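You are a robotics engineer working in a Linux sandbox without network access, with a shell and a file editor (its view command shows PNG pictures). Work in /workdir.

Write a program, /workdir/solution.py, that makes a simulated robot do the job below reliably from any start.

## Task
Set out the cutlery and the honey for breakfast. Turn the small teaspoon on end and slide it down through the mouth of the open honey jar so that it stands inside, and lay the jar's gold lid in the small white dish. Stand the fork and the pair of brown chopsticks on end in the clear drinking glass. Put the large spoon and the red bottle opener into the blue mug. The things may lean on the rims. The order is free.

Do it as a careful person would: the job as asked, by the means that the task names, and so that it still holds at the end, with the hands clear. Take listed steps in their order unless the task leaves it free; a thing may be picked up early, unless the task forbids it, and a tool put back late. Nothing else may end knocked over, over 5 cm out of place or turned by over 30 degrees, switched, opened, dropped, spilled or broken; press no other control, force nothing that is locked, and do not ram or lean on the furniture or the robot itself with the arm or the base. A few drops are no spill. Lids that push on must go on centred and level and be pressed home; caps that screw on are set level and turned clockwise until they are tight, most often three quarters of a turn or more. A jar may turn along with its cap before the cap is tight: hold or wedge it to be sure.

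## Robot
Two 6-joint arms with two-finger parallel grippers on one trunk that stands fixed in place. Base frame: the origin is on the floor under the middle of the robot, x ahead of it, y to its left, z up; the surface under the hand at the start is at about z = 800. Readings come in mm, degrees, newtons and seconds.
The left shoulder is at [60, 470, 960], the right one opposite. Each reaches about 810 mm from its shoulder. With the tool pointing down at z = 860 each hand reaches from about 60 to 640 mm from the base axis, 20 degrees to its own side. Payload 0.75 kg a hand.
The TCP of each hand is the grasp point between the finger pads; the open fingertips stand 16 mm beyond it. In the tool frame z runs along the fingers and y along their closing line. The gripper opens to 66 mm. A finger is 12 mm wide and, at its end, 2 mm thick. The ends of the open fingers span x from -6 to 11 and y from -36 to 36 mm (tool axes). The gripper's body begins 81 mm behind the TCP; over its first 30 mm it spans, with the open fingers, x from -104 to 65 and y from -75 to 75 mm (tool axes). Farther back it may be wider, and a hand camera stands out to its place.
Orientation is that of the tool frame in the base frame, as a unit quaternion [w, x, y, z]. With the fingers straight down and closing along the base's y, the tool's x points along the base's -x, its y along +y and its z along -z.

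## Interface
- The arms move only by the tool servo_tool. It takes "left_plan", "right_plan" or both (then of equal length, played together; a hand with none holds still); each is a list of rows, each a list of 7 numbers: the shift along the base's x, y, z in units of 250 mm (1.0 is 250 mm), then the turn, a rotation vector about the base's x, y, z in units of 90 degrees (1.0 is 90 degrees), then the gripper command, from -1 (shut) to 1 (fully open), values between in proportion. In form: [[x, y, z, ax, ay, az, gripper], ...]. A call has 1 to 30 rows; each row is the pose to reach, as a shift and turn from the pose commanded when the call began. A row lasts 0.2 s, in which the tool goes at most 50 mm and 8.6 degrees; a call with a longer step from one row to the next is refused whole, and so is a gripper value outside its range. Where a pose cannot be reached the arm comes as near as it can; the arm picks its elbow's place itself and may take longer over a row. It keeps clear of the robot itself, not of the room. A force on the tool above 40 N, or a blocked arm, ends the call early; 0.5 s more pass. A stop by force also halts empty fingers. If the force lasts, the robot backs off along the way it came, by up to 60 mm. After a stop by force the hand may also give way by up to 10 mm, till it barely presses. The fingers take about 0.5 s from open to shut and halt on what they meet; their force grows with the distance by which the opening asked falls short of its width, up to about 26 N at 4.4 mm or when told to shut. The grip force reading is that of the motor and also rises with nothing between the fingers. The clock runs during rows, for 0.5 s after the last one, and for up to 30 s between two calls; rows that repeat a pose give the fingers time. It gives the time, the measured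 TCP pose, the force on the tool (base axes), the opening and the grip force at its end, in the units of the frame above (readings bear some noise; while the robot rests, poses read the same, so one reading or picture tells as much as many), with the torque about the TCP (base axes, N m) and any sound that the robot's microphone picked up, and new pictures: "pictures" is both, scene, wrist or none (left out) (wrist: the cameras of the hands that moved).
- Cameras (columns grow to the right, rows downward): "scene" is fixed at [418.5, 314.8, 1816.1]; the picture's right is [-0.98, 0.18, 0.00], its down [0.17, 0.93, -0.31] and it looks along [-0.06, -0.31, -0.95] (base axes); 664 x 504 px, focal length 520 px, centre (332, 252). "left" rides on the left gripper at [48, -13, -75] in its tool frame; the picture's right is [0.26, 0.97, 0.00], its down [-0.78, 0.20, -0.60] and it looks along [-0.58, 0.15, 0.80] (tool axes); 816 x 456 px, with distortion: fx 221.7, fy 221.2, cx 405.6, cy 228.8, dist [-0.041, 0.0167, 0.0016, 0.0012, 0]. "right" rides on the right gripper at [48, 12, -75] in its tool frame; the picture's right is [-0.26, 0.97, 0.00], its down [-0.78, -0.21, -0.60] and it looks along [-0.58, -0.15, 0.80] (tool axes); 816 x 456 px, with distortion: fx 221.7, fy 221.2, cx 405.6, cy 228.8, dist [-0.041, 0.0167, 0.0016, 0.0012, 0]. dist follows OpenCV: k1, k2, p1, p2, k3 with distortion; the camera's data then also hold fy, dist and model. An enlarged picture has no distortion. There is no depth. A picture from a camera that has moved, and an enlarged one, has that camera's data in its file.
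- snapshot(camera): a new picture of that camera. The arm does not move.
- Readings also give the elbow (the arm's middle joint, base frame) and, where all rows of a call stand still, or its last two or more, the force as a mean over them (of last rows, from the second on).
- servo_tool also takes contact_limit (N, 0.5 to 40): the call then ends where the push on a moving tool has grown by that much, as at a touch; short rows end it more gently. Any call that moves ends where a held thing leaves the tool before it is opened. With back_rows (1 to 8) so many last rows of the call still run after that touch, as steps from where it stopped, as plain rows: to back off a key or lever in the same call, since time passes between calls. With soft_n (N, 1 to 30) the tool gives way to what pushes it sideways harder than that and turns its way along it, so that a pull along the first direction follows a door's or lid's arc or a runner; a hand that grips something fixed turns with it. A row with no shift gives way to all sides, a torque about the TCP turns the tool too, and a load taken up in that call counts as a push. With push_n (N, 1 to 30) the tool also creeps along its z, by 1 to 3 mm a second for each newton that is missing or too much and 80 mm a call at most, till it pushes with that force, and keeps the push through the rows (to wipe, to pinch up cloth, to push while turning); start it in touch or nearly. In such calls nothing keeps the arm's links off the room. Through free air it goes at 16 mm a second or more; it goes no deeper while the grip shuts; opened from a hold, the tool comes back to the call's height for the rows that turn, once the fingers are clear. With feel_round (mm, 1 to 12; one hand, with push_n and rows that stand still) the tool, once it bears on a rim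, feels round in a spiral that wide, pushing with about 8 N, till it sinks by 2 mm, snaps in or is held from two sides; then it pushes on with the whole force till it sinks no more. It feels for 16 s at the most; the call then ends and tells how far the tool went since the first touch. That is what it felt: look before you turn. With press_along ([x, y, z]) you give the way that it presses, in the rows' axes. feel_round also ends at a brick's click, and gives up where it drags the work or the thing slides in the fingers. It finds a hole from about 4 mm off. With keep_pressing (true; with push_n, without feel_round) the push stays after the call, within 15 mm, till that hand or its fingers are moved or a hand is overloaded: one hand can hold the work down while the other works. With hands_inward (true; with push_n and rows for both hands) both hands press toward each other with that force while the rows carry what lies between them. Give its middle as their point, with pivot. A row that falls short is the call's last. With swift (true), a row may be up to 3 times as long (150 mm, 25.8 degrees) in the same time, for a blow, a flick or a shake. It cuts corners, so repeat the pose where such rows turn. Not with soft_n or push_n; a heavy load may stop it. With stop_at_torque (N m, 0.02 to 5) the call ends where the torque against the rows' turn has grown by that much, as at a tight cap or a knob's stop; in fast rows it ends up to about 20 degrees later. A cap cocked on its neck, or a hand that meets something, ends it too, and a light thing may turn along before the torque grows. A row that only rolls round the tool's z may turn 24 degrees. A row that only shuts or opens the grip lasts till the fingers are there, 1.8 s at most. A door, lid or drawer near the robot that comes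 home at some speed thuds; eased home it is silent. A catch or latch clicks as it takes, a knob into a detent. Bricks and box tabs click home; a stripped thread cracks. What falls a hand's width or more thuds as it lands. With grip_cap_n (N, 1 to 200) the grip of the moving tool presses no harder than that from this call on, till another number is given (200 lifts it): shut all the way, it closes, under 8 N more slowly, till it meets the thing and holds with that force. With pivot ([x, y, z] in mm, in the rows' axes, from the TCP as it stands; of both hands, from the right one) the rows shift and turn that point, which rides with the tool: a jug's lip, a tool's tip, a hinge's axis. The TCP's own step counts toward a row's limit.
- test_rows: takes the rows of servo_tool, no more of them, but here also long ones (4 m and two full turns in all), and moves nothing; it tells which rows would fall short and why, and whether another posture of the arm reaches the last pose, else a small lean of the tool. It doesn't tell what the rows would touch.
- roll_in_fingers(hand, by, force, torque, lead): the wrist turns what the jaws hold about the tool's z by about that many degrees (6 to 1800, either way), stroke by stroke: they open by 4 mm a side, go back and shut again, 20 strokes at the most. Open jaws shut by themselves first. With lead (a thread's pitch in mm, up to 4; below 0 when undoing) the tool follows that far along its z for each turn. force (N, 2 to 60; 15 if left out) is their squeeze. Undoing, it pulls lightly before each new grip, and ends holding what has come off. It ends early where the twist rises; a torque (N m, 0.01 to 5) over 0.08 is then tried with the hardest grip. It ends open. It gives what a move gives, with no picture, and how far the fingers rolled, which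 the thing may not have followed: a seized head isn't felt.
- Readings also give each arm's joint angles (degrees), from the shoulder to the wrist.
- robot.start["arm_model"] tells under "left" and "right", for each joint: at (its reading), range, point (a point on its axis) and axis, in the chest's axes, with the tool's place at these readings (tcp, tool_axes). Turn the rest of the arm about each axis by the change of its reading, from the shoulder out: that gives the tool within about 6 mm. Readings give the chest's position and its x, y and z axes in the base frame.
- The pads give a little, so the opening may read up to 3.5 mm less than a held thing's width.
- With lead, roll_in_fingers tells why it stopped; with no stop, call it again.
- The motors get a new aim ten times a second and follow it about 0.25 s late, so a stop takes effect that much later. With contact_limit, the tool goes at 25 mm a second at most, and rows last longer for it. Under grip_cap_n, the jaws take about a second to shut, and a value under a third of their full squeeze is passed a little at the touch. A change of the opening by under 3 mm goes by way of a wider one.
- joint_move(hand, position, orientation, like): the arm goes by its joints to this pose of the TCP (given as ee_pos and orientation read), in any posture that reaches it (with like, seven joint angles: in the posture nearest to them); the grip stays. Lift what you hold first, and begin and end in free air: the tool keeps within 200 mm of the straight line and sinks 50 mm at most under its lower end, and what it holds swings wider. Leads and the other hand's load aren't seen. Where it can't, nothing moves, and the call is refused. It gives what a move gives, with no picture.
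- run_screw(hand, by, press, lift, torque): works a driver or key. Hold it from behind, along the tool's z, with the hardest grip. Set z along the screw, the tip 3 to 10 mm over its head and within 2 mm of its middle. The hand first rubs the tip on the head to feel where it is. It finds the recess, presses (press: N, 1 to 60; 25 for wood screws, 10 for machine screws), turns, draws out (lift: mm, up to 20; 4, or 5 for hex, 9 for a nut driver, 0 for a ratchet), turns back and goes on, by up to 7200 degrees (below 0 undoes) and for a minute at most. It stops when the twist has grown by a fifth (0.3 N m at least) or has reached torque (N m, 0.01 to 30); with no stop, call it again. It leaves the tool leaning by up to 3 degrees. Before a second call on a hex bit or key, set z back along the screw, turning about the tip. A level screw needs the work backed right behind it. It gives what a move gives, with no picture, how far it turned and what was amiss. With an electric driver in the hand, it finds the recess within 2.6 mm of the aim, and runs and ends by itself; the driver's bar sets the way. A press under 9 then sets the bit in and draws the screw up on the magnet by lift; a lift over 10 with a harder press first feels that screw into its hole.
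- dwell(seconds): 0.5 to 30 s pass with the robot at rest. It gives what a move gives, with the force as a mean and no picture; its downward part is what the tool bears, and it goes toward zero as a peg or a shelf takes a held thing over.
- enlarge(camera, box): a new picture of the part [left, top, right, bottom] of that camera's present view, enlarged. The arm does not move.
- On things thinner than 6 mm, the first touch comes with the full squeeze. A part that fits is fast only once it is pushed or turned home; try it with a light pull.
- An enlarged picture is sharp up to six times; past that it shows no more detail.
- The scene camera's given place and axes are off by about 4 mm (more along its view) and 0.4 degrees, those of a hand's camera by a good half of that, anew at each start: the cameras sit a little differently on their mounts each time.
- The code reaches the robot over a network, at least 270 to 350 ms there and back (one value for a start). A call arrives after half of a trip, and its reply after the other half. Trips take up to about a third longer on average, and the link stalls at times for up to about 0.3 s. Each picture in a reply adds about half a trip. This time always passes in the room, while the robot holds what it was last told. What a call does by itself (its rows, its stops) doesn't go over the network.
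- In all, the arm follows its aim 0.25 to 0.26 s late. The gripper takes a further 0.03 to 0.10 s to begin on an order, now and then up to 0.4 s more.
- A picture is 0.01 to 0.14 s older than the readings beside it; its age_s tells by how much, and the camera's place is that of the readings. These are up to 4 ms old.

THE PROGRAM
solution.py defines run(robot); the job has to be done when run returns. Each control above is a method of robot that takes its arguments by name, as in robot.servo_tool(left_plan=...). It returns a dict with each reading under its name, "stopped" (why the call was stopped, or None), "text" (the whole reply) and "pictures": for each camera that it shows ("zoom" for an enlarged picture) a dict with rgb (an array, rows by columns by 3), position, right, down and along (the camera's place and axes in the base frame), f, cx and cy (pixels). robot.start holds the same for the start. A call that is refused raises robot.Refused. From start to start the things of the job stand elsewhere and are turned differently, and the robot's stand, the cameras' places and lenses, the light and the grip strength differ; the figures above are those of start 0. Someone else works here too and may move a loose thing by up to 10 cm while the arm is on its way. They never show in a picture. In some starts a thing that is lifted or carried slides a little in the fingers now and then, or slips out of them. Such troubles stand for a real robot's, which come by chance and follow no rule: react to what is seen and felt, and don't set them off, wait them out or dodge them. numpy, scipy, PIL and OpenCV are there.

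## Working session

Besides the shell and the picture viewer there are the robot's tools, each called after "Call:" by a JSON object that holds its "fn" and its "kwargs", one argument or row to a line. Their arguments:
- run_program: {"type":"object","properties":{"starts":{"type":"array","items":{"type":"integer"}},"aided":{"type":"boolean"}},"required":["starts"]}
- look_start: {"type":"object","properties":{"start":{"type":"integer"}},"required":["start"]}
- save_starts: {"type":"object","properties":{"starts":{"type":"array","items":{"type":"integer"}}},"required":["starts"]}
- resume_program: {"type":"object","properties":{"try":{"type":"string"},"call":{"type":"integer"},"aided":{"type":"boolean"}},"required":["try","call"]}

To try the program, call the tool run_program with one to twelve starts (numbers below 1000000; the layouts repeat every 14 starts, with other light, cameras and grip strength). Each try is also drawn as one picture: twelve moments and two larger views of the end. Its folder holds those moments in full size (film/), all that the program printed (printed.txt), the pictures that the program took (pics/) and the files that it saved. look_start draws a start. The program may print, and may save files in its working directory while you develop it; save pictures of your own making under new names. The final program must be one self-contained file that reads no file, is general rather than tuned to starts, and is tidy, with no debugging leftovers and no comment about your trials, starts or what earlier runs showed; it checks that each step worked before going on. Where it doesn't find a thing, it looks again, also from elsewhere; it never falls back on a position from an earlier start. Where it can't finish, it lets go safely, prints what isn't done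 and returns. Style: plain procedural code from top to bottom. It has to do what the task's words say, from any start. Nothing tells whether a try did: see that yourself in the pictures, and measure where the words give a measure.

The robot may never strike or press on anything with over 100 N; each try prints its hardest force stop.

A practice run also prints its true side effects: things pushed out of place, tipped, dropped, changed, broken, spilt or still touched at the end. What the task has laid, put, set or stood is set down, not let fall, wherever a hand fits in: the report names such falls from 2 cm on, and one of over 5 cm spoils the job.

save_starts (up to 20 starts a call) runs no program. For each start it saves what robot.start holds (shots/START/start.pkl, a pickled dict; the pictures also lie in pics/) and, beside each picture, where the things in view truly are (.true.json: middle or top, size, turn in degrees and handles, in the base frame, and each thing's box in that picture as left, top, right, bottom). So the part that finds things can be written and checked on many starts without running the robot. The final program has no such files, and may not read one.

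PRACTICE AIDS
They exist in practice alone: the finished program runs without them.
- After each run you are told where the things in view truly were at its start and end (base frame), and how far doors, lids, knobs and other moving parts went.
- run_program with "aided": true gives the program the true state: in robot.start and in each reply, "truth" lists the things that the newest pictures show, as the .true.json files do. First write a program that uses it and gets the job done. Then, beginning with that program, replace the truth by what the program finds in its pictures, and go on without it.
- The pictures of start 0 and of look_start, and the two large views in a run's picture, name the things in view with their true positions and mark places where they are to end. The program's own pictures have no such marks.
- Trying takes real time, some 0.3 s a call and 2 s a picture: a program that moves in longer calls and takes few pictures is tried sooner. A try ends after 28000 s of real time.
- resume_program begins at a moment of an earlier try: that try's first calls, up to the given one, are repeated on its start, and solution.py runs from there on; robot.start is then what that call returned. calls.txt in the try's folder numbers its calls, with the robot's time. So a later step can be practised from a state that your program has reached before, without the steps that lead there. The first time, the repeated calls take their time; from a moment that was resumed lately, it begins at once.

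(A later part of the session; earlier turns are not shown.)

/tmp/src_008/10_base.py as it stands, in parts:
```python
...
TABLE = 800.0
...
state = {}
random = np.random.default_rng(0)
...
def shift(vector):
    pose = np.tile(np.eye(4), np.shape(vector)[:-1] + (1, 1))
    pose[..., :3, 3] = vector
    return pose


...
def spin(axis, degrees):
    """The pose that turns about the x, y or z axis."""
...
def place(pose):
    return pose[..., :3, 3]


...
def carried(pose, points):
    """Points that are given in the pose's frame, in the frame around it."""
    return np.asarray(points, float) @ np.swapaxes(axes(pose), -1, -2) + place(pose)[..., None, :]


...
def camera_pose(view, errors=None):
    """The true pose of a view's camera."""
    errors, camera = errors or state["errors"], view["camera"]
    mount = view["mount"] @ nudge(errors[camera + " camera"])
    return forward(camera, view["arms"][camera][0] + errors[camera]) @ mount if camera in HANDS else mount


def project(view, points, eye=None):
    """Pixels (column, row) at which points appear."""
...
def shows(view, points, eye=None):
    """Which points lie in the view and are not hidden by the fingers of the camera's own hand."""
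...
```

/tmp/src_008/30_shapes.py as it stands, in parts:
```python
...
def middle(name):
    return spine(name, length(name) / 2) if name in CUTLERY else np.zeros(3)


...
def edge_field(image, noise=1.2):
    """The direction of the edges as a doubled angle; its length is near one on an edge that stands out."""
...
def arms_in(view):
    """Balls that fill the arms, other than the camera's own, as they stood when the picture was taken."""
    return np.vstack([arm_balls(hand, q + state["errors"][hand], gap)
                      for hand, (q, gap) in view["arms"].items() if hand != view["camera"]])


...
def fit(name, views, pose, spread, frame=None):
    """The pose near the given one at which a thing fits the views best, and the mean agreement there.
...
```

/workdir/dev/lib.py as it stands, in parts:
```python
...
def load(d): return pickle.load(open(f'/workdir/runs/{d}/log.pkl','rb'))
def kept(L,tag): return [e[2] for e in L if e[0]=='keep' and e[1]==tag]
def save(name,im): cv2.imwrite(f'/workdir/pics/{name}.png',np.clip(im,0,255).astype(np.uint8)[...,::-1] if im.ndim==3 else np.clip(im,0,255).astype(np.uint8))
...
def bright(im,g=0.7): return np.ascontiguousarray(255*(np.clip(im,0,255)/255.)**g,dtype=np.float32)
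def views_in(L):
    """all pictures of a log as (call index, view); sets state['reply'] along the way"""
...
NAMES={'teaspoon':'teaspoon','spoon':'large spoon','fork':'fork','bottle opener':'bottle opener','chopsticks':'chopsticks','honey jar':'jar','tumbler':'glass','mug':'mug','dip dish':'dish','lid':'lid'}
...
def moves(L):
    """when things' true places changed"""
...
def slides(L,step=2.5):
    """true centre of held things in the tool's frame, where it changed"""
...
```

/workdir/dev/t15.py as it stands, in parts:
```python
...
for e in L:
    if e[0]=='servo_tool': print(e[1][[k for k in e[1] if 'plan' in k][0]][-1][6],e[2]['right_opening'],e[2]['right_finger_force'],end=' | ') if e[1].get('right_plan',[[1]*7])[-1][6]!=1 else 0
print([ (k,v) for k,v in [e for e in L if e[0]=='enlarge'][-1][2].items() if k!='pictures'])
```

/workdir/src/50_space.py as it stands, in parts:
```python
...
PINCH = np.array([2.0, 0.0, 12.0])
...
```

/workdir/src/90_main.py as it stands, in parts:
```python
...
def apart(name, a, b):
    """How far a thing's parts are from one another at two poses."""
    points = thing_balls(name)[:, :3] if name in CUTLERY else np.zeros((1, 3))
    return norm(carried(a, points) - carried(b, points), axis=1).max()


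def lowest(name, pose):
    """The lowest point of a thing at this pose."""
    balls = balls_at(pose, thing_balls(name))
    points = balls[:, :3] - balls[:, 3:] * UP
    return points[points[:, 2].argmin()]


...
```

```bash
cd /workdir && grep -v '\]     ' runs/009_start17/notes.txt | grep -v 'aligned\| vessel 0\| way\|inside' | cut -c1-170 | awk 'NR<=400' | grep -v ' look ' | head -120; sed -n '/^\[166 /,/^\[196 /p' runs/009_start24/notes.txt | grep 'down\|shut\|stopped\|look' | cut -c1-160
```

```text
[38 t=80 w=177]  calibrated [159, 153, 144, 94, 68, 133, 180, 189, 211, 144, 167, 177] [-2.4  0.1 -0.5  7.   2.1  0.7] [ 1.   0.2 -0.1 -3.4  0.8 -1.5]
[42 t=137 w=261]  survey lid[-4.7 -4.1  0. ] mug[-3.  -3.4  0. ] dish[-5.  -4.5  0. ] bott[-4.3 -4.9 -0.5] jar[-4.7 -4.   0. ] glas[-192.9   23.8    0. ] chop[-5.  -3.9  
[42 t=137 w=261]  lid {'tilt': 0, 'roll': 0, 'bank': 0, 'end': 0, 'x': 0, 'hand': 'left'} cost 0.3
[54 t=160 w=295]  shut 58.3 59.0 [-0.6  0.2  0.1]
[56 t=162 w=303]  in hand 0.48 0.49 58.3 [-0.7  0.4  1.4] [ 0.2 -0.3 -0. ] err[-4.3 -3.5 -1.2]
[61 t=169 w=326]  in hand 0.56 0.57 58.3 [-0.6  0.6  1. ] [ 0.6 -0.1 -0. ] err[-4.7 -3.2 -0.9]
[69 t=180 w=352]  in hand 0.39 0.39 58.3 [0.9 0.2 1. ] [-0.3 -0.2  0. ] err[-3.9 -3.  -0.9]
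[74 t=187 w=365]  in vessel lid 0.41 err[-4.3 -2.1 -1.4]
[90 t=232 w=447]  survey mug[-2.9 -3.4  0. ] bott[-4.4 -4.7 -0.5] jar[-4.2 -3.6  0. ] glas[-192.    25.8    0. ] chop[-5.1 -3.9  0.3] larg[-4.1 -2.8  0. ] fork[-5.  -3.5 
[90 t=232 w=448]  teaspoon no plan {'end': 1, 'x': 81.19999999999999, 'tilt': -12, 'roll': 0, 'bank': 0, 'hand': 'right'} (array([ 410., -100.,  800.]), np.float64(-90.00
[99 t=252 w=476]  shut 4.2 5.3 [-0.3  0.8  1.7]
[101 t=254 w=483]  in hand 0.64 0.54 4.2 [ 1.1 -1.7  0.6] [ 0.1 -2.6 -0.4] err[-4.1 -2.8 -1.1]
[111 t=275 w=530]  survey mug[-2.9 -3.4  0. ] bott[-4.4 -4.7 -0.5] jar[-4.  -3.7  0. ] glas[-94.4 -72.6   0. ] chop[-5.1 -3.9  0.3] larg[-4.1 -2.8  0. ] fork[-5.  -3.6  0
[111 t=275 w=531]  teaspoon {'end': 1, 'x': 27, 'tilt': 6, 'roll': 180, 'bank': 0, 'hand': 'right'} cost 0.9
[121 t=308 w=579]  shut 7.7 9.0 [-0.6  0.2 -0.4]
[123 t=310 w=587]  in hand 0.50 0.53 7.7 [-3.2  0.9  2.2] [-1.4 -4.1 -1.2] err[-2.9 -0.6 -6. ]
[128 t=320 w=619]  in hand 0.25 0.25 7.7 [-1.4  0.9  1.4] [ 0.2  0.8 -0. ] err[-3.3 -2.9 -0.4]
[139 t=338 w=676]  in hand 0.10 0.13 7.7 [-0.9  1.  -0.3] [0.6 1.4 0. ] err[-4.4 -4.5  1.5]
[144 t=347 w=702]  in vessel teaspoon 0.17 err[ 0.8 -8.3  0.8]
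[149 t=361 w=729]  survey mug[-2.9 -3.4  0. ] bott[-4.5 -4.7 -0.5] glas[-94.4 -72.6   0. ] chop[-5.1 -3.9  0.3] larg[-4.1 -2.8  0. ] fork[-4.9 -3.5  0. ]
[149 t=361 w=730]  bottle opener {'end': 1, 'x': 30, 'tilt': 14, 'roll': 180, 'bank': 0, 'hand': 'right'} cost 1.0
[159 t=389 w=779]  shut 21.7 23.6 [-2.3  1.8 -0.4]
[161 t=391 w=787]  in hand 0.56 0.56 21.7 [ 1.4 -1.1  0.5] [-0.9 -2.6  2.5] err[-4.9 -5.5 -1.6]
[167 t=404 w=820]  in hand 0.29 0.29 21.7 [ 2.4 -0.1 -1.1] [-1.9 -3.6  1.9] err[-1.1 -4.2  1.4]
[176 t=418 w=855]  in hand 0.14 0.12 21.7 [ 0.9 -0.   0.3] [ 0.3 -0.3  0.3] err[-0.8 -4.6  0.4]
[181 t=426 w=874]  in vessel bottle opener 0.22 err[-2.1 -3.8  0.3]
[186 t=440 w=902]  survey mug[-2.9 -3.4  0. ] glas[-95.  -73.2   0. ] chop[-5.1 -3.9  0.3] larg[-4.1 -2.8  0. ] fork[-5.  -3.5  0. ]
[186 t=440 w=905]  large spoon {'end': -1, 'x': 114, 'tilt': 14, 'roll': 180, 'bank': 0, 'hand': 'right'} cost 4.0
[197 t=471 w=957]  shut 2.6 6.8 [ 0.6  3.9 -1.1]
[199 t=474 w=964]  in hand 0.47 0.57 2.6 [22.9  0.8  3.5] [  1.3 -28.3  -2.4] err[ 8.1 12.9 -6.1]
[205 t=486 w=999]  in hand 0.26 0.27 2.6 [-1.8 -0.6 -1.4] [-2.6 -0.9 -0.7] err[-2.4 -5.5  5.7]
[213 t=498 w=1031]  in hand 0.13 0.15 2.6 [ 3.4 -0.3 -0.8] [-0.3  1.7  0.3] err[-5.2 -5.5  3.5]
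[218 t=506 w=1050]  in vessel large spoon 0.19 err[-7.2  1.9 -0.5]
[223 t=519 w=1072]  survey glas[-95.  -73.2   0. ] chop[-5.1 -3.9  0.3] fork[-4.9 -3.5  0. ]
[223 t=519 w=1072]  fork {'end': 1, 'x': 84, 'tilt': -3, 'roll': 180, 'bank': 0, 'hand': 'left'} cost 1.0
[233 t=544 w=1113]  shut 7.1 6.9 [ 2.  -1.3  0.9]
[235 t=547 w=1121]  in hand 0.53 0.55 7.1 [ 0.2 -0.2 -0.3] [ 0.1 -2.6  1. ] err[-3.3 -7.6 -0.4]
[240 t=556 w=1149]  in hand 0.32 0.32 7.1 [ 2.2 -0.5 -0.6] [ 0.9 -0.8 -0.7] err[-3.2 -4.8  2.1]
[270 t=632 w=1308]  survey glas[-153.6 -193.6    0. ] chop[-5.1 -3.9  0.3] fork[-4.1 -4.7  0. ]
[270 t=632 w=1308]  fork {'end': -1, 'x': 110, 'tilt': 22, 'roll': 0, 'bank': 10, 'hand': 'left'} cost 5.0
[281 t=661 w=1358]  shut 9.7 5.4 [0.1 0.6 0.7]
[288 t=675 w=1387]  survey glas[-153.4 -193.5    0. ] chop[-5.  -3.9  0.3] fork[-4. -6.  0.]
[288 t=675 w=1388]  fork no plan {'end': 1, 'x': 113.38999999999999, 'tilt': -22, 'roll': 180, 'bank': -10, 'hand': 'left'} (array([290. , 447.8, 800. ]), np.float64(-90.
[308 t=729 w=1489]  survey glas[-112.7 -139.5    0. ] chop[-5.  -3.9  0.3] fork[-4.8 -4.6  0. ]
[308 t=729 w=1489]  chopsticks {'end': 1, 'x': 112, 'tilt': 14, 'roll': 0, 'bank': 0, 'hand': 'left'} cost 0.2
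[319 t=754 w=1532]  shut 11.2 12.8 [-2.3 -1.8  0.3]
[321 t=756 w=1540]  in hand 0.66 0.67 11.2 [1.6 0.7 0.2] [-0.3  2.1  0.4] err[-4.7 -3.6 -0.2]
[326 t=767 w=1572]  in hand 0.32 0.32 11.2 [2.  0.8 0.5] [-2.4  0.4  1. ] err[-3.9 -4.5 -0.4]
[348 t=829 w=1696]  survey glas[-112.8 -140.7    0. ] chop[-4.8 -3.7  0.3] fork[-4.7 -4.6  0. ]
[348 t=829 w=1696]  chopsticks {'end': 1, 'x': 112, 'tilt': 14, 'roll': 0, 'bank': 0, 'hand': 'left'} cost 0.2
[358 t=852 w=1736]  shut 10.9 12.8 [-0.3 -0.1  0.6]
[360 t=854 w=1744]  in hand 0.66 0.67 10.8 [ 0.7  0.2 -1.3] [0.4 0.4 0.8] err[-4.4 -3.8  0.5]
[365 t=863 w=1771]  in hand 0.33 0.32 10.8 [ 1.4  0.7 -0. ] [-2.4  0.   1.2] err[-4.3 -4.6 -0.3]
[387 t=920 w=1885]  survey glas[-112.8 -140.2    0. ] chop[-5.4 -3.6  0.3] fork[-4.8 -4.6  0. ]
[387 t=920 w=1885]  chopsticks {'end': 1, 'x': 112, 'tilt': 14, 'roll': 0, 'bank': 0, 'hand': 'left'} cost 0.2
[397 t=943 w=1924]  shut 11.4 12.8 [-3.7 -2.1  0.7]
[399 t=946 w=1930]  in hand 0.67 0.67 11.4 [ 2.2  0.5 -1.2] [0.  0.9 0.6] err[-4.5 -3.2 -0.3]
[404 t=956 w=2003]  in hand 0.34 0.33 11.4 [ 2.3  1.3 -0.4] [-3.1  0.1  1.2] err[-3.9 -5.2 -1. ]
[426 t=1013 w=2186]  survey glas[-112.6 -138.6    0. ] chop[-4.8 -3.7  0.3] fork[-4.7 -4.6  0. ]
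[426 t=1013 w=2187]  fork {'end': -1, 'x': 110, 'tilt': 22, 'roll': 180, 'bank': 0, 'hand': 'left'} cost 2.3
[437 t=1035 w=2226]  shut 8.8 5.4 [-1.8 -0.6 -0.3]
[439 t=1037 w=2233]  in hand 0.60 0.48 8.8 [-0.3  0.2 -0.2] [-0.1  0.1  0.4] err[-3.8 -2.1 -0.2]
[444 t=1048 w=2263]  in hand 0.25 0.25 8.6 [0.3 0.3 0.1] [-0.2 -0.6 -0.4] err[-3.  -4.6  0.9]
[466 t=1109 w=2364]  survey glas[-112.6 -142.4    0. ] chop[-4.7 -3.7  0.3] fork[-4. -3.  0.]
[466 t=1109 w=2364]  fork {'end': -1, 'x': 110, 'tilt': 14, 'roll': 0, 'bank': 0, 'hand': 'left'} cost 1.7
[478 t=1133 w=2405]  shut 5.7 5.4 [ 2.6 -0.6  1.5]
[480 t=1136 w=2413]  in hand 0.48 0.48 5.4 [-0.7  1.8 -0. ] [ 0.2 -1.1 -2.6] err[ -3.1 -11.8  -0.4]
[485 t=1147 w=2446]  in hand 0.21 0.21 5.4 [3.4 0.8 0.1] [ 0.2  0.4 -1.2] err[-3.8 -5.3 -4.3]
[507 t=1210 w=2570]  survey glas[-112.2 -141.1    0. ] chop[-4.7 -3.7  0.3] fork[-4.7 -5.6  0. ]
[507 t=1210 w=2570]  fork {'end': -1, 'x': 110, 'tilt': 14, 'roll': 0, 'bank': 0, 'hand': 'left'} cost 1.9
[518 t=1232 w=2611]  shut 5.7 5.4 [-0.2 -0.2  0.5]
[520 t=1234 w=2618]  in hand 0.51 0.52 5.7 [-0.6  0.7 -0.2] [-1.2 -1.6 -0.4] err[-3.8 -9.8  0.5]
[542 t=1304 w=2771]  survey glas[-112.1 -141.4    0. ] chop[-4.7 -3.7  0.3] fork[-4.1 -4.8  0. ]
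[542 t=1304 w=2771]  chopsticks {'end': 1, 'x': 112, 'tilt': 14, 'roll': 0, 'bank': 0, 'hand': 'left'} cost 0.2
[552 t=1327 w=2812]  shut 11.3 12.8 [-2.4 -0.9  0.5]
[554 t=1330 w=2820]  in hand 0.67 0.67 11.3 [ 0.6  0.3 -1.2] [0.1 0.6 0.3] err[-4.1 -3.4  0.7]
[559 t=1339 w=2850]  in hand 0.32 0.33 11.3 [ 1.2  0.7 -0.4] [-1.4  1.2  0.3] err[-4.1 -4.6  1. ]
[581 t=1405 w=2978]  survey glas[-110.9 -140.2    0. ] chop[-5.2 -4.   0.3] fork[-4.1 -4.8  0. ]
[581 t=1405 w=2978]  chopsticks {'end': 1, 'x': 112, 'tilt': 14, 'roll': 0, 'bank': 0, 'hand': 'left'} cost 0.2
[591 t=1429 w=3019]  shut 11.3 12.8 [-2.6 -1.2  0.7]
[593 t=1431 w=3027]  in hand 0.66 0.67 11.3 [ 1.   0.3 -1.1] [-0.4  0.3  0.8] err[-4.6 -3.5  0.4]
[598 t=1442 w=3058]  in hand 0.31 0.31 11.3 [ 2.1  1.1 -0.7] [-2.4 -0.2  1.3] err[-4.2 -3.8 -0.4]
[620 t=1509 w=3188]  survey glas[-111.8 -141.7    0. ] chop[-5.2 -3.6  0.3] fork[-4.1 -4.8  0. ]
[620 t=1509 w=3188]  chopsticks {'end': 1, 'x': 112, 'tilt': 14, 'roll': 0, 'bank': 0, 'hand': 'left'} cost 0.2
[630 t=1533 w=3230]  shut 11.2 12.8 [-3.  -1.4  0.6]
[632 t=1535 w=3237]  in hand 0.66 0.67 11.2 [ 0.5  0.3 -1.3] [-0.6  1.  -0. ] err[-4.5 -3.2  0.5]
[637 t=1545 w=3267]  in hand 0.33 0.34 11.2 [ 1.4  0.7 -0.6] [-1.8 -0.2  0.7] err[-3.4 -4.  -1.2]
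[171 t=415 w=810]  look 0.53 wide 0.53 at 2 err[-4.1 -2.6  0. ]
[173 t=418 w=816]  look 0.51 wide 0.48 at 1 err[-4.2 -2.1  0. ]
[175 t=422 w=820]      down -2 [-0.7  0.3 -0.5] 11.0
[176 t=424 w=823]      down -5 [-0.3  0.3 -0.9] 19.6
[177 t=424 w=824]  stopped servo_tool stopped in row 1 (right hand): the force on the tool passed its limit at 40 N (the readings are from after the stop); the 
[177 t=425 w=824]  shut 21.7 6.8 [0.  0.9 0. ]
[189 t=460 w=887]  look 0.59 wide 0.59 at 0 err[-4.3 -3.5  0. ]
[191 t=463 w=893]  look 0.54 wide 0.53 at 0 err[-4.1 -2.6  0. ]
[193 t=468 w=899]      down -2 [ 0.1 -0.5 -0.4] 9.9
[194 t=470 w=903]  shut 2.6 6.8 [-0.7  0.  -0.4]
```

```bash
cd /workdir && head -32 runs/009_start17/notes.txt | cut -c1-150; ls runs/009_start17/pics | head -50 | tr '\n' ' '; python3 -c "
import json,glob
print([(t['name'],t.get('centre') or t.get('top')) for t in json.load(open(glob.glob('shots/3/pics/*scene*.true.json')[0]))['things']])"; cat runs/009_start17/pics/$(ls runs/009_start17/pics | grep json | sed -n 14p)
```

```text
[38 t=80 w=177]  calibrated [159, 153, 144, 94, 68, 133, 180, 189, 211, 144, 167, 177] [-2.4  0.1 -0.5  7.   2.1  0.7] [ 1.   0.2 -0.1 -3.4  0.8 -1.5]
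[39 t=105 w=205]      lid [(0.51, 0.45)]
[39 t=105 w=205]      mug [(0.56, 0.45)]
[39 t=105 w=206]      dish [(0.62, 0.43)]
[39 t=105 w=208]      bottle opener [(0.5, 0.41)]
[39 t=105 w=210]      jar [(0.29, 0.23), (0.23, 0.22)]
[39 t=105 w=214]      glass [(0.09, 0.13), (0.11, 0.13), (0.08, 0.12), (0.09, 0.12)]
[39 t=105 w=217]      chopsticks [(0.57, 0.42), (0.43, 0.32), (0.44, 0.31)]
[39 t=105 w=218]      large spoon [(0.66, 0.44)]
[39 t=105 w=222]      fork [(0.42, 0.34), (0.26, 0.3), (0.28, 0.27), (0.21, 0.26)]
[39 t=105 w=226]      teaspoon [(0.5, 0.35), (0.3, 0.26), (0.21, 0.26), (0.22, 0.25)]
[41 t=131 w=255]      glass [(0.16, 0.11), (0.12, 0.09), (0.18, 0.09), (0.08, 0.09)]
[42 t=137 w=261]  survey lid[-4.7 -4.1  0. ] mug[-3.  -3.4  0. ] dish[-5.  -4.5  0. ] bott[-4.3 -4.9 -0.5] jar[-4.7 -4.   0. ] glas[-192.9   23.8    0
[42 t=137 w=261]  lid {'tilt': 0, 'roll': 0, 'bank': 0, 'end': 0, 'x': 0, 'hand': 'left'} cost 0.3
[45 t=142 w=272]  aligned 0.37 [ 0.1 -0.  -0. ]
[47 t=147 w=277]  look 0.48 wide 0.48 at 0 err[-4.6 -3.6  0. ]
[49 t=150 w=283]  look 0.62 wide 0.62 at 0 err[-4.4 -3.7  0. ]
[53 t=158 w=292]      down 0 [-0.2  0.   1.2] 7.0
[54 t=160 w=295]  shut 58.3 59.0 [-0.6  0.2  0.1]
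[56 t=162 w=303]  in hand 0.48 0.49 58.3 [-0.7  0.4  1.4] [ 0.2 -0.3 -0. ] err[-4.3 -3.5 -1.2]
[61 t=169 w=326]  in hand 0.56 0.57 58.3 [-0.6  0.6  1. ] [ 0.6 -0.1 -0. ] err[-4.7 -3.2 -0.9]
[61 t=169 w=326]  vessel 0.36 [1.1 2.2 0. ] err[-3.9 -2.2  0. ]
[61 t=169 w=326]  way az 75 cost 0.3 room 55
[64 t=177 w=338]      down 18 [ 0.5 -0.2 18. ] 5.9
[65 t=178 w=341]      down 8 [-0.4 -0.6  7.5] 5.3
[66 t=180 w=344]      down 0 [0.  0.4 1.1] 6.5
[69 t=180 w=352]  in hand 0.39 0.39 58.3 [0.9 0.2 1. ] [-0.3 -0.2  0. ] err[-3.9 -3.  -0.9]
[69 t=180 w=352]  inside [-0.8  0.4 21.1]
[74 t=187 w=365]  in vessel lid 0.41 err[-4.3 -2.1 -1.4]
[79 t=198 w=384]      again mug 0.65
[79 t=198 w=385]      bottle opener [(0.51, 0.4)]
[79 t=198 w=385]      again jar 0.27
000_left.json 000_left.png 000_right.json 000_right.png 000_scene.json 000_scene.png 003_zoom.json 003_zoom.png 004_zoom.json 004_zoom.png 006_zoom.json 006_zoom.png 007_zoom.json 007_zoom.png 008_zoom.json 008_zoom.png 009_zoom.json 009_zoom.png 010_zoom.json 010_zoom.png 011_zoom.json 011_zoom.png 014_left.json 014_left.png 016_left.json 016_left.png 020_left.json 020_left.png 023_left.json 023_left.png 025_left.json 025_left.png 028_left.json 028_left.png 032_right.json 032_right.png 034_right.json 034_right.png 038_right.json 038_right.png 041_right.json 041_right.png 043_right.json 043_right.png 046_right.json 046_right.png 052_left.json 052_left.png 056_zoom.json 056_zoom.png [('teaspoon', [430.0, 0.0, 807.0]), ('honey jar', [509.0, 34.0, 804.0]), ('fork', [425.0, 192.0, 811.0]), ('tumbler', [509.0, 135.0, 812.0]), ('chopsticks', [340.0, 166.0, 804.0]), ('bottle opener', [360.0, -54.0, 812.0]), ('mug', [654.0, -96.0, 807.0]), ('spoon', [551.0, -265.0, 809.0]), ('lid', [360.0, 350.0, 807.0]), ('dip dish', [487.0, 423.0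, 815.0]), ('tumbler', [509.0, 135.0, 846.0]), ('honey jar', [509.0, 34.0, 848.0]), ('large folded baking paper sheet', [632.0, 375.0, 800.0])]
{"position": [480.8, 221.2, 1096.2], "right": [0.8977, -0.433, 0.0815], "down": [-0.4371, -0.8516, 0.2891], "along": [-0.0558, -0.2952, -0.9538], "f": 221.7, "cx": 405.6, "cy": 228.8, "fy": 221.2, "dist": [-0.041, 0.0167, 0.0016, 0.0012, 0], "model": "radial", "age_s": 0.092}
```

```bash
cd /workdir && cat > /tmp/v.py <<'EOF'
exec(open('/workdir/dev/lib.py').read())
import json
from PIL import Image
d='runs/009_start17/pics/'
def im(n): return np.array(Image.open(d+n+'.png').convert('RGB'))
ims=[bright(im(n)) for n in ('006_zoom','010_zoom')]+[cv2.resize(bright(im(n)),(664,371)) for n in ('014_left','016_left','020_left','025_left')]
out=np.vstack([np.hstack(ims[:2]),np.hstack(ims[2:4]),np.hstack(ims[4:])])
save('g17',out)
EOF
python3 /tmp/v.py
```

```text
(no output)
```

View /workdir/pics/g17.png

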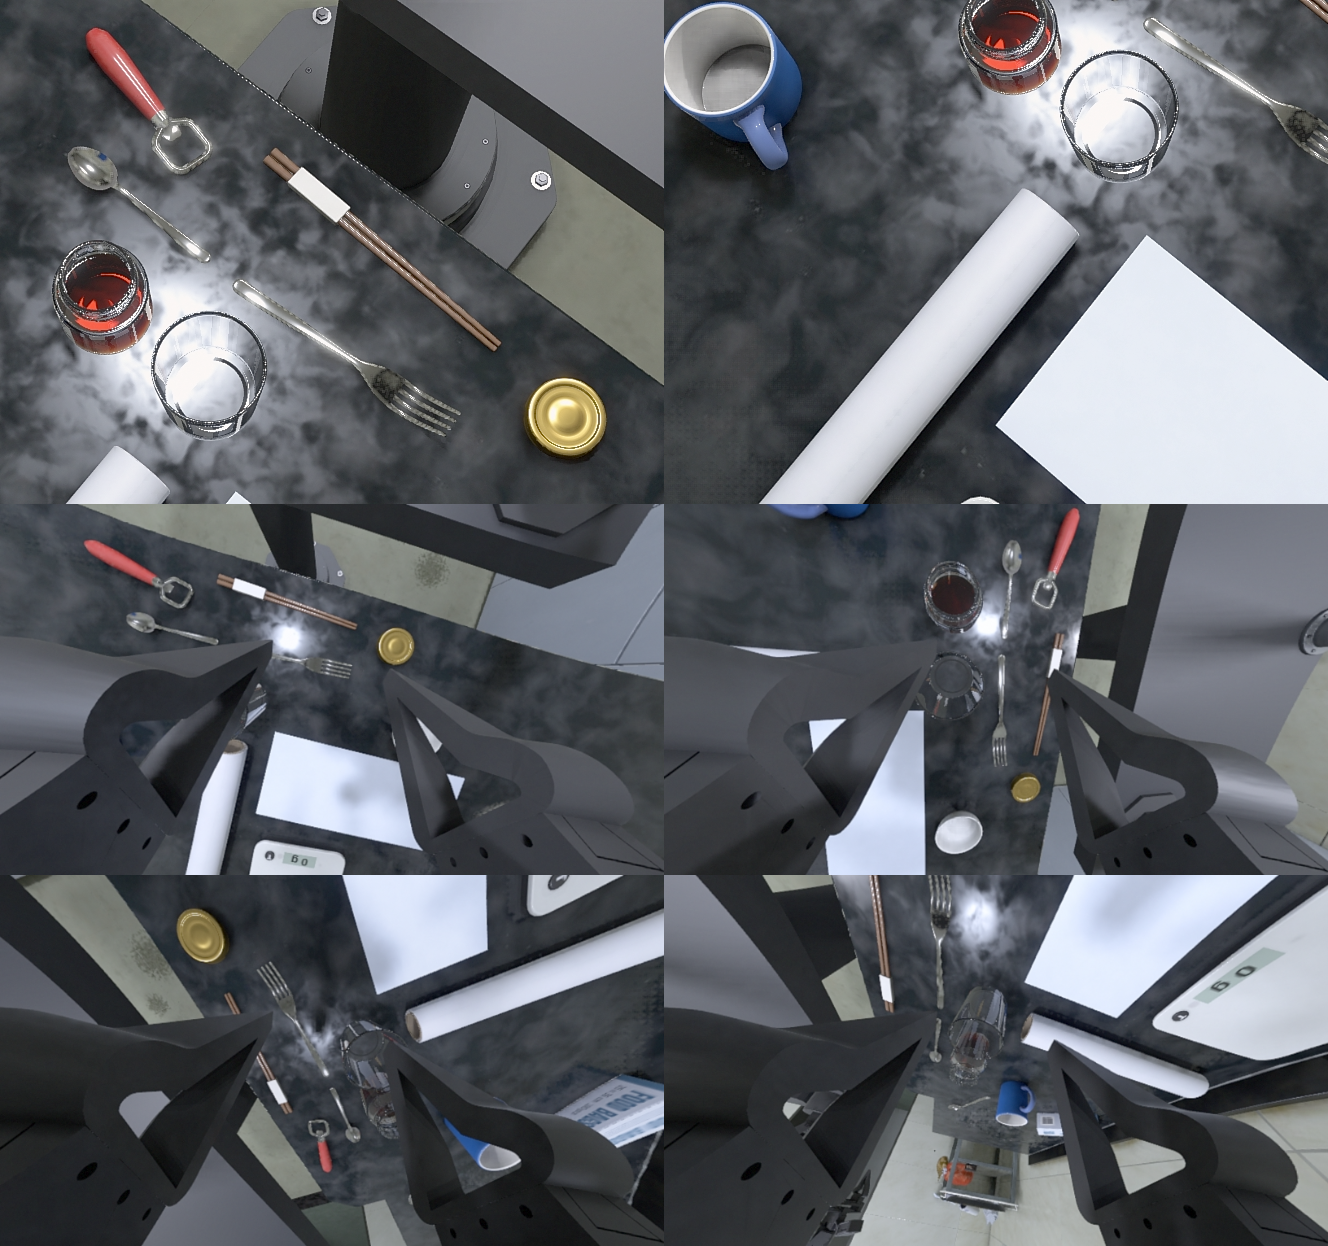

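```bash
cd /workdir && cat > dev/t30.py <<'EOF'
exec(open('/workdir/dev/lib.py').read())
for d in sys.argv[1:]:
    L=load(d); print(d)
    for m in moves(L): print('  move',m)
    S=slides(L,4)
    print('  slides',[(n,k[:5],c,t,o) for n,k,c,t,o,first in S if not first][:12])
    del L
EOF
OMP_NUM_THREADS=1 python3 dev/t30.py 009_start14 009_start15 009_start24 | cut -c1-900
```

```text
009_start14
  move ('teaspoon', 'call', 82, 83, 'by', array([-110.,   36.,    3.]), 35.0, 'hand dist', [609, 131], 'before', [609, 20])
  slides [(83, 'teasp', array([15.7, -4.3, 11.8]), 4, 4.6), (107, 'teasp', array([50. ,  3.7, 17.3]), 85, 8.0), (146, 'bottl', array([-35.5,  -3.2,  19.5]), 70, 21.6), (181, 'spoon', array([13.7,  1.4, 14.9]), 42, 3.1), (182, 'spoon', array([19.2,  4.6, 15.7]), 77, 3.1), (220, 'fork', array([-10.1,  -1.5,  11.6]), 72, 7.0), (243, 'fork', array([-10.5,   1.7,   9. ]), 0, 7.0), (268, 'fork', array([-10. ,  -1.9,  11.9]), 72, 7.1)]
009_start15
  move ('teaspoon', 'call', 374, 375, 'by', array([ 6., -7.,  0.]), -4.0, 'hand dist', [307, 46], 'before', [307, 47])
  slides []
009_start24
  move ('spoon', 'call', 350, 351, 'by', array([ -1., -14.,   0.]), 28.0, 'hand dist', [443, 444], 'before', [443, 148])
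  slides [(101, 'teasp', array([12.5,  5.6, 14.4]), 15, 4.1), (144, 'bottl', array([-40.1,  -7.9,  19.2]), 71, 22.0), (197, 'spoon', array([19.2,  6.5, 14.6]), 89, 2.6), (242, 'fork', array([36.9,  4.1, 18.5]), 73, 7.9), (307, 'teasp', array([-4.1, -0.4, 12.9]), 14, 4.6), (330, 'teasp', array([44.9, -4.4, 30.1]), 52, 7.4), (331, 'teasp', array([43.5, -1.3, 32.7]), 92, 7.4)]
```

```bash
cd /workdir && sed -n '/^\[74 /,/^\[99 /p' runs/009_start24/notes.txt | grep -v 'again\|\[(0' | cut -c1-200; ls runs/009_start24/pics | grep png | sed -n 33,50p | tr '\n' ' '; sed -n 74,84p runs/009_start24/calls.txt | cut -c1-200
```

```text
[74 t=168 w=355]  survey mug[-3.5 -4.6  0. ] bott[-4.6 -3.8 -0.5] jar[-3. -4.  0.] glas[-4.2 -4.4  0. ] chop[-3.9 -3.1  0.3] larg[-4.5 -3.1  0. ] fork[-3.5 -3.5  0. ] teas[-4.  -3.8  0. ]
[74 t=168 w=357]  teaspoon no plan {'end': 1, 'x': 81.19999999999999, 'tilt': -3, 'roll': 0, 'bank': 0, 'hand': 'right'} (array([440.,  20., 800.]), np.float64(-90.00000000000001))
[76 t=184 w=376]  look 0.57 wide 0.56 at 1 err[-3.8 -3.5  0. ]
[78 t=187 w=382]  look 0.60 wide 0.60 at 0 err[-4.7 -4.7  0. ]
[80 t=192 w=388]      down -2 [ 0.2 -0.7  1. ] 13.5
[81 t=194 w=391]  shut 0.0 5.3 [-0.6  1.5  0.9]
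[87 t=204 w=419]  survey mug[-3.6 -4.6  0. ] bott[-4.6 -3.8 -0.5] jar[-3. -4.  0.] glas[-4.1 -4.3  0. ] chop[-3.9 -3.1  0.3] larg[-4.5 -3.1  0. ] fork[-3.5 -3.5  0. ] teas[-3.7 -3.8  0. ]
[87 t=204 w=422]  teaspoon no plan {'end': 1, 'x': 81.19999999999999, 'tilt': -12, 'roll': 0, 'bank': 0, 'hand': 'right'} (array([405. ,  10.6, 800. ]), np.float64(-59.99999999999999))
[89 t=219 w=440]  look 0.45 wide 0.45 at 0 err[-3.2 -3.4  0. ]
[91 t=222 w=446]  look 0.47 wide 0.47 at 1 err[-3.3 -3.2  0. ]
[96 t=233 w=458]      down -2 [0.3 1.3 2.5] 6.1
[97 t=235 w=462]  shut 4.1 5.3 [0.3 0.9 1.6]
[99 t=237 w=469]  in hand 0.59 0.58 4.1 [ 0.7 -0.7  0.4] [-0.3 -2.2  0.1] err[-4.7 -2.3 -0.4]
077_zoom.png 078_left.png 082_zoom.png 083_zoom.png 084_left.png 088_zoom.png 089_zoom.png 090_zoom.png 093_zoom.png 095_right.png 103_zoom.png 104_zoom.png 105_zoom.png 108_zoom.png 110_right.png 119_right.png 126_zoom.png 127_zoom.png 74 169.8 s enlarge
75 184.2 s servo_tool
76 184.5 s enlarge
77 187.2 s servo_tool
78 187.6 s snapshot
79 189.9 s servo_tool
80 191.6 s servo_tool
81 193.7 s servo_tool
82 195.8 s servo_tool
83 198.6 s servo_tool
84 204.1 s servo_tool
```

```bash
cd /workdir && cat > /tmp/v.py <<'EOF'
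exec(open('/workdir/dev/lib.py').read())
L=load('009_start24'); C=[e for e in L if e[0]!='keep']
for n in (80,81,82,97):
    print(n,C[n][0],len(C[n][1].get('right_plan',[])),C[n][2]['text'][:900].replace('\n',' | '))
state['errors']=kept(L,'errors')[-1]
V=dict(views_in(L))
save('v',np.vstack([bright(V[78]['rgb']),bright(V[98]['rgb'])]))
EOF
python3 /tmp/v.py
```

```text
80 servo_tool 4 t: 191.6 | left_ee_pos: [265.3, 481.9, 1058.3] | left_orientation: [0.086, 0.253, 0.964, -0.015] | left_wrist_force: [3.9, 0.2, 0.3] | left_mean force: [4.26, -0.13, 0.06] | left_wrist_torque: [0.03, -0.06, 0.0] | left_opening: 63.3 | left_finger_force: 0.1 | left_joint angles: [-8.6, -35.1, 0.0, 122.2, 5.4, 84.6, -38.1] | left_elbow: [-63.6, 452.5, 1240.5] | right_ee_pos: [474.2, -56.3, 818.8] | right_orientation: [-0.044, 0.833, 0.551, 0.024] | right_wrist_force: [12.0, 11.4, 13.5] | right_mean force: [3.98, 3.37, 9.93] | right_wrist_torque: [-0.38, 0.67, 0.09] | right_opening: 27.3 | right_finger_force: 1.2 | right_joint angles: [43.4, 55.1, 0.0, 47.6, 4.7, 73.8, 155.3] | right_elbow: [261.8, -279.2, 1081.8] | right joints allow a turn about the tool's z of: [20.0, -330.0] | chest position: [-0.3, -0.0, 959.9] | chest axes: [[1.0, 0.0, 0.0003], [0.0, 1.0, 0.0001], [-0.0003, -0.0001, 1.0]]
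81 servo_tool 5 t: 193.7 | left_ee_pos: [265.2, 481.9, 1058.4] | left_orientation: [0.086, 0.253, 0.964, -0.015] | left_wrist_force: [3.9, 1.2, 0.5] | left_mean force: [3.9, 0.26, 0.25] | left_wrist_torque: [0.05, -0.04, 0.04] | left_opening: 63.3 | left_finger_force: 0.1 | left_joint angles: [-8.6, -35.2, 0.0, 122.2, 5.4, 84.6, -38.1] | left_elbow: [-63.6, 452.5, 1240.5] | right_ee_pos: [473.4, -54.2, 818.7] | right_orientation: [-0.046, 0.833, 0.551, 0.028] | right_wrist_force: [14.4, 13.7, 12.2] | right_mean force: [14.32, 14.35, 12.23] | right_wrist_torque: [-0.39, 0.4, 0.06] | right_opening: 0.0 | right_finger_force: 30.1 | right_joint angles: [43.6, 54.8, 0.0, 48.0, 4.9, 73.0, 155.3] | right_elbow: [264.4, -279.1, 1085.5] | right joints allow a turn about the tool's z of: [20.0, -330.0] | chest position: [-0.2, 0.1, 959.9] | chest axes: [[1.0, 0.0, 0.0003], [0.0, 1.0, 0.0], [-0.0003, 0.0, 1.0]]
82 servo_tool 5 t: 195.8 | left_ee_pos: [265.2, 481.8, 1058.4] | left_orientation: [0.086, 0.253, 0.964, -0.015] | left_wrist_force: [3.7, -0.7, 0.0] | left_mean force: [3.63, -0.01, 0.03] | left_wrist_torque: [0.06, -0.06, 0.03] | left_opening: 63.3 | left_finger_force: 0.1 | left_joint angles: [-8.6, -35.2, 0.0, 122.2, 5.4, 84.6, -38.1] | left_elbow: [-65.3, 452.2, 1238.4] | right_ee_pos: [478.6, -57.8, 818.9] | right_orientation: [-0.043, 0.835, 0.548, 0.031] | right_wrist_force: [-12.6, -13.7, 3.0] | right_mean force: [-4.31, -6.01, 5.19] | right_wrist_torque: [0.29, -0.25, 0.0] | right_opening: 26.7 | right_finger_force: 0.1 | right_joint angles: [43.1, 54.8, 0.0, 48.1, 4.5, 72.8, 155.3] | right_elbow: [262.7, -279.3, 1082.5] | right joints allow a turn about the tool's z of: [20.0, -330.0] | chest position: [-0.0, 0.1, 959.9] | chest axes: [[1.0, 0.0, 0.0], [0.0, 1.0,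 0.0], [0.0, 0.0, 1.0]]
97 servo_tool 5 t: 234.9 | left_ee_pos: [264.4, 481.7, 1059.4] | left_orientation: [0.088, 0.253, 0.963, -0.014] | left_wrist_force: [2.3, 1.0, 0.3] | left_mean force: [1.56, 0.11, 0.05] | left_wrist_torque: [0.02, 0.0, 0.01] | left_opening: 63.3 | left_finger_force: 0.0 | left_joint angles: [-8.6, -35.4, 0.0, 122.2, 5.5, 84.6, -38.2] | left_elbow: [-66.1, 450.4, 1240.2] | right_ee_pos: [487.5, -59.3, 821.3] | right_orientation: [-0.094, 0.781, 0.61, 0.094] | right_wrist_force: [-4.7, -3.1, 6.0] | right_mean force: [-2.86, -1.9, 5.8] | right_wrist_torque: [-0.19, 0.06, 0.01] | right_opening: 4.1 | right_finger_force: 33.2 | right_joint angles: [40.4, 49.9, 0.0, 58.2, 11.9, 61.0, 139.4] | right_elbow: [265.4, -297.3, 1108.4] | right joints allow a turn about the tool's z of: [30.0, -310.0] | chest position: [-0.1, 0.1, 959.9] | chest axes: [[1.0, 0.0, 0.0001], [0.0, 1.0, 0.0], [-0.0001, 0.0, 1.0]]Traceback (most recent call last):
  File "/tmp/v.py", line 7, in <module>
    save('v',np.vstack([bright(V[78]['rgb']),bright(V[98]['rgb'])]))
                                                    ~^^^^
KeyError: 98
```

View /workdir/pics/v.png

```text
The path /workdir/pics/v.png does not exist. Please provide a valid path.
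```

```bash
cd /workdir && cat > dev/t31.py <<'EOF'
# wide in-hand fit: false pivots and detection of true ones, with and without wiping the arms
exec(open('/workdir/dev/lib.py').read())
def wiped(view):
    v=dict(view); f=edge_field(v['rgb'].astype(np.float32)-v.get('before',0)); eye=camera_pose(v); arms=arms_in(v)
    arms=arms[shows(v,arms[:,:3],eye)|(carried(inv(eye),arms[:,:3])[:,2]>150)]
    for spot,r in zip(project(v,arms[:,:3],eye),v['f']*arms[:,3]/norm(arms[:,:3]-place(eye),axis=1)): cv2.circle(f,spot.astype(int).tolist(),int(r),(0,0),-1)
    v['field']=f; return v
for d in sys.argv[1:]:
    L=load(d); state['errors']=kept(L,'errors')[-1]
    for name,views,tool,H,pose,things,truth in kept(L,'in hand'):
        if name=='lid' or len(views)<2: continue
        T=[t for t in truth if NAMES.get(t['name'])==name and 'centre' in t]
        if not T or norm(carried(tool@H,[middle(name)])[0]-T[-1]['centre'])>14: continue
        z=lowest(name,tool@H)[2]-TABLE
        out=[]
        for V in (views,[wiped(v) for v in views]):
            r=[]
            for piv in (0,random.choice([-30,30])):
                P=tool@shift(PINCH)@spin('y',piv)@shift(-PINCH)@H
                n,f=(fit(name,V,P,s,tool@shift(PINCH)) for s in ([3,2,2,2,3,2],[15,2,4,2,22,3]))
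                r.append('%.2f %.2f (%2.0f)'%(n[1],f[1],apart(name,f[0],tool@H)))
            out.append(' piv '.join(r))
        print(d[-2:],name[:5],'z %3.0f'%z,' || '.join(out),flush=True)
    del L
EOF
export OMP_NUM_THREADS=1; (python3 dev/t31.py 009_start14 009_start24 > /tmp/a.txt 2>&1 & python3 dev/t31.py 009_start15 > /tmp/b.txt 2>&1; wait); cat /tmp/a.txt /tmp/b.txt | sort -k4,4n
```

```text
15 teasp z   7 0.09 0.15 (82) piv 0.03 0.10 (114) || 0.07 0.16 (189) piv 0.04 0.09 (47)
15 teasp z   8 0.10 0.22 (129) piv 0.09 0.12 (52) || 0.11 0.10 (61) piv 0.08 0.18 (145)
24 teasp z   8 0.12 0.12 (97) piv 0.08 0.10 (97) || 0.11 0.13 (93) piv 0.08 0.20 (90)
15 teasp z   9 0.10 0.19 (127) piv 0.05 0.23 (125) || 0.09 0.10 (91) piv 0.07 0.09 (131)
15 teasp z   9 0.15 0.23 (188) piv 0.09 0.18 (186) || 0.14 0.14 ( 5) piv 0.08 0.09 (56)
14 bottl z  10 0.23 0.23 ( 5) piv 0.18 0.21 (90) || 0.20 0.20 ( 4) piv 0.12 0.14 (53)
14 large z  10 0.32 0.34 ( 7) piv 0.21 0.22 (44) || 0.33 0.34 ( 7) piv 0.16 0.20 (45)
15 large z  10 0.30 0.30 (16) piv 0.05 0.28 (17) || 0.28 0.31 (17) piv 0.27 0.30 (36)
14 teasp z  11 0.14 0.21 (153) piv 0.08 0.18 (151) || 0.14 0.15 (55) piv 0.10 0.14 (47)
15 bottl z  11 0.15 0.17 (24) piv 0.11 0.16 (27) || 0.15 0.19 (27) piv 0.10 0.21 (112)
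24 large z  11 0.21 0.20 ( 5) piv 0.02 0.18 ( 5) || 0.21 0.21 ( 4) piv 0.08 0.19 ( 5)
24 bottl z  12 0.22 0.21 ( 5) piv 0.11 0.15 (56) || 0.19 0.20 ( 5) piv 0.11 0.14 (56)
14 chops z  16 0.29 0.18 (39) piv 0.11 0.23 ( 9) || 0.29 0.29 ( 4) piv 0.11 0.22 (13)
14 fork z  16 0.22 0.21 ( 5) piv 0.15 0.19 ( 4) || 0.21 0.18 (52) piv 0.09 0.21 ( 5)
24 chops z  16 0.28 0.29 ( 4) piv 0.11 0.20 (10) || 0.27 0.29 ( 4) piv 0.08 0.17 ( 6)
24 fork z  16 0.29 0.29 ( 2) piv 0.13 0.14 (64) || 0.25 0.25 ( 2) piv 0.07 0.26 ( 2)
14 fork z  17 0.20 0.20 (10) piv 0.11 0.29 (127) || 0.19 0.20 (10) piv 0.14 0.16 (59)
15 fork z  17 0.27 0.27 ( 3) piv 0.15 0.19 ( 2) || 0.26 0.26 ( 2) piv 0.15 0.20 ( 4)
15 chops z  18 0.24 0.24 ( 2) piv 0.09 0.19 (181) || 0.24 0.23 ( 1) piv 0.07 0.14 (27)
14 chops z 116 0.35 0.35 ( 3) piv 0.13 0.17 (54) || 0.33 0.33 ( 5) piv 0.08 0.32 ( 5)
15 chops z 117 0.33 0.33 ( 3) piv 0.10 0.32 ( 3) || 0.32 0.32 ( 3) piv 0.04 0.23 ( 3)
15 fork z 117 0.28 0.27 ( 3) piv 0.15 0.28 ( 4) || 0.26 0.26 ( 3) piv 0.10 0.21 ( 5)
24 fork z 117 0.34 0.35 ( 4) piv 0.09 0.18 ( 5) || 0.33 0.34 ( 3) piv 0.06 0.19 ( 8)
14 fork z 118 0.24 0.25 ( 5) piv 0.21 0.35 (115) || 0.24 0.24 ( 3) piv 0.20 0.31 (114)
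24 chops z 118 0.38 0.38 ( 2) piv 0.09 0.36 ( 3) || 0.37 0.38 ( 5) piv 0.09 0.35 ( 2)
14 fork z 119 0.27 0.30 ( 5) piv 0.17 0.25 ( 4) || 0.27 0.28 ( 6) piv 0.17 0.29 ( 5)
14 bottl z 120 0.33 0.33 ( 4) piv 0.13 0.25 ( 4) || 0.31 0.32 ( 4) piv 0.13 0.25 ( 4)
15 large z 120 0.33 0.33 ( 6) piv 0.07 0.33 ( 6) || 0.33 0.33 ( 6) piv 0.14 0.24 ( 5)
24 bottl z 120 0.29 0.29 ( 7) piv 0.16 0.21 ( 7) || 0.27 0.27 ( 8) piv 0.15 0.20 ( 7)
15 bottl z 121 0.34 0.34 ( 5) piv 0.06 0.32 ( 5) || 0.33 0.33 ( 4) piv 0.06 0.31 ( 4)
24 large z 121 0.26 0.26 ( 5) piv 0.07 0.26 ( 5) || 0.26 0.26 ( 5) piv 0.12 0.26 ( 5)
24 teasp z 121 0.25 0.25 ( 3) piv 0.12 0.21 ( 3) || 0.24 0.24 ( 3) piv 0.06 0.26 ( 4)
14 teasp z 122 0.20 0.22 ( 6) piv 0.09 0.24 (130) || 0.21 0.22 ( 6) piv 0.08 0.15 ( 5)
14 large z 123 0.41 0.41 ( 3) piv 0.16 0.23 ( 3) || 0.41 0.41 ( 4) piv 0.16 0.26 ( 6)
15 teasp z 123 0.21 0.23 ( 9) piv 0.04 0.26 ( 9) || 0.23 0.23 ( 5) piv 0.04 0.27 ( 6)
15 teasp z 123 0.23 0.24 ( 9) piv 0.05 0.28 ( 5) || 0.24 0.24 ( 5) piv 0.07 0.18 ( 6)
15 teasp z 123 0.25 0.26 ( 7) piv 0.08 0.17 ( 7) || 0.26 0.25 ( 7) piv 0.09 0.19 ( 7)
15 teasp z 123 0.29 0.30 ( 9) piv 0.10 0.36 ( 9) || 0.29 0.30 ( 8) piv 0.09 0.24 ( 8)
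```

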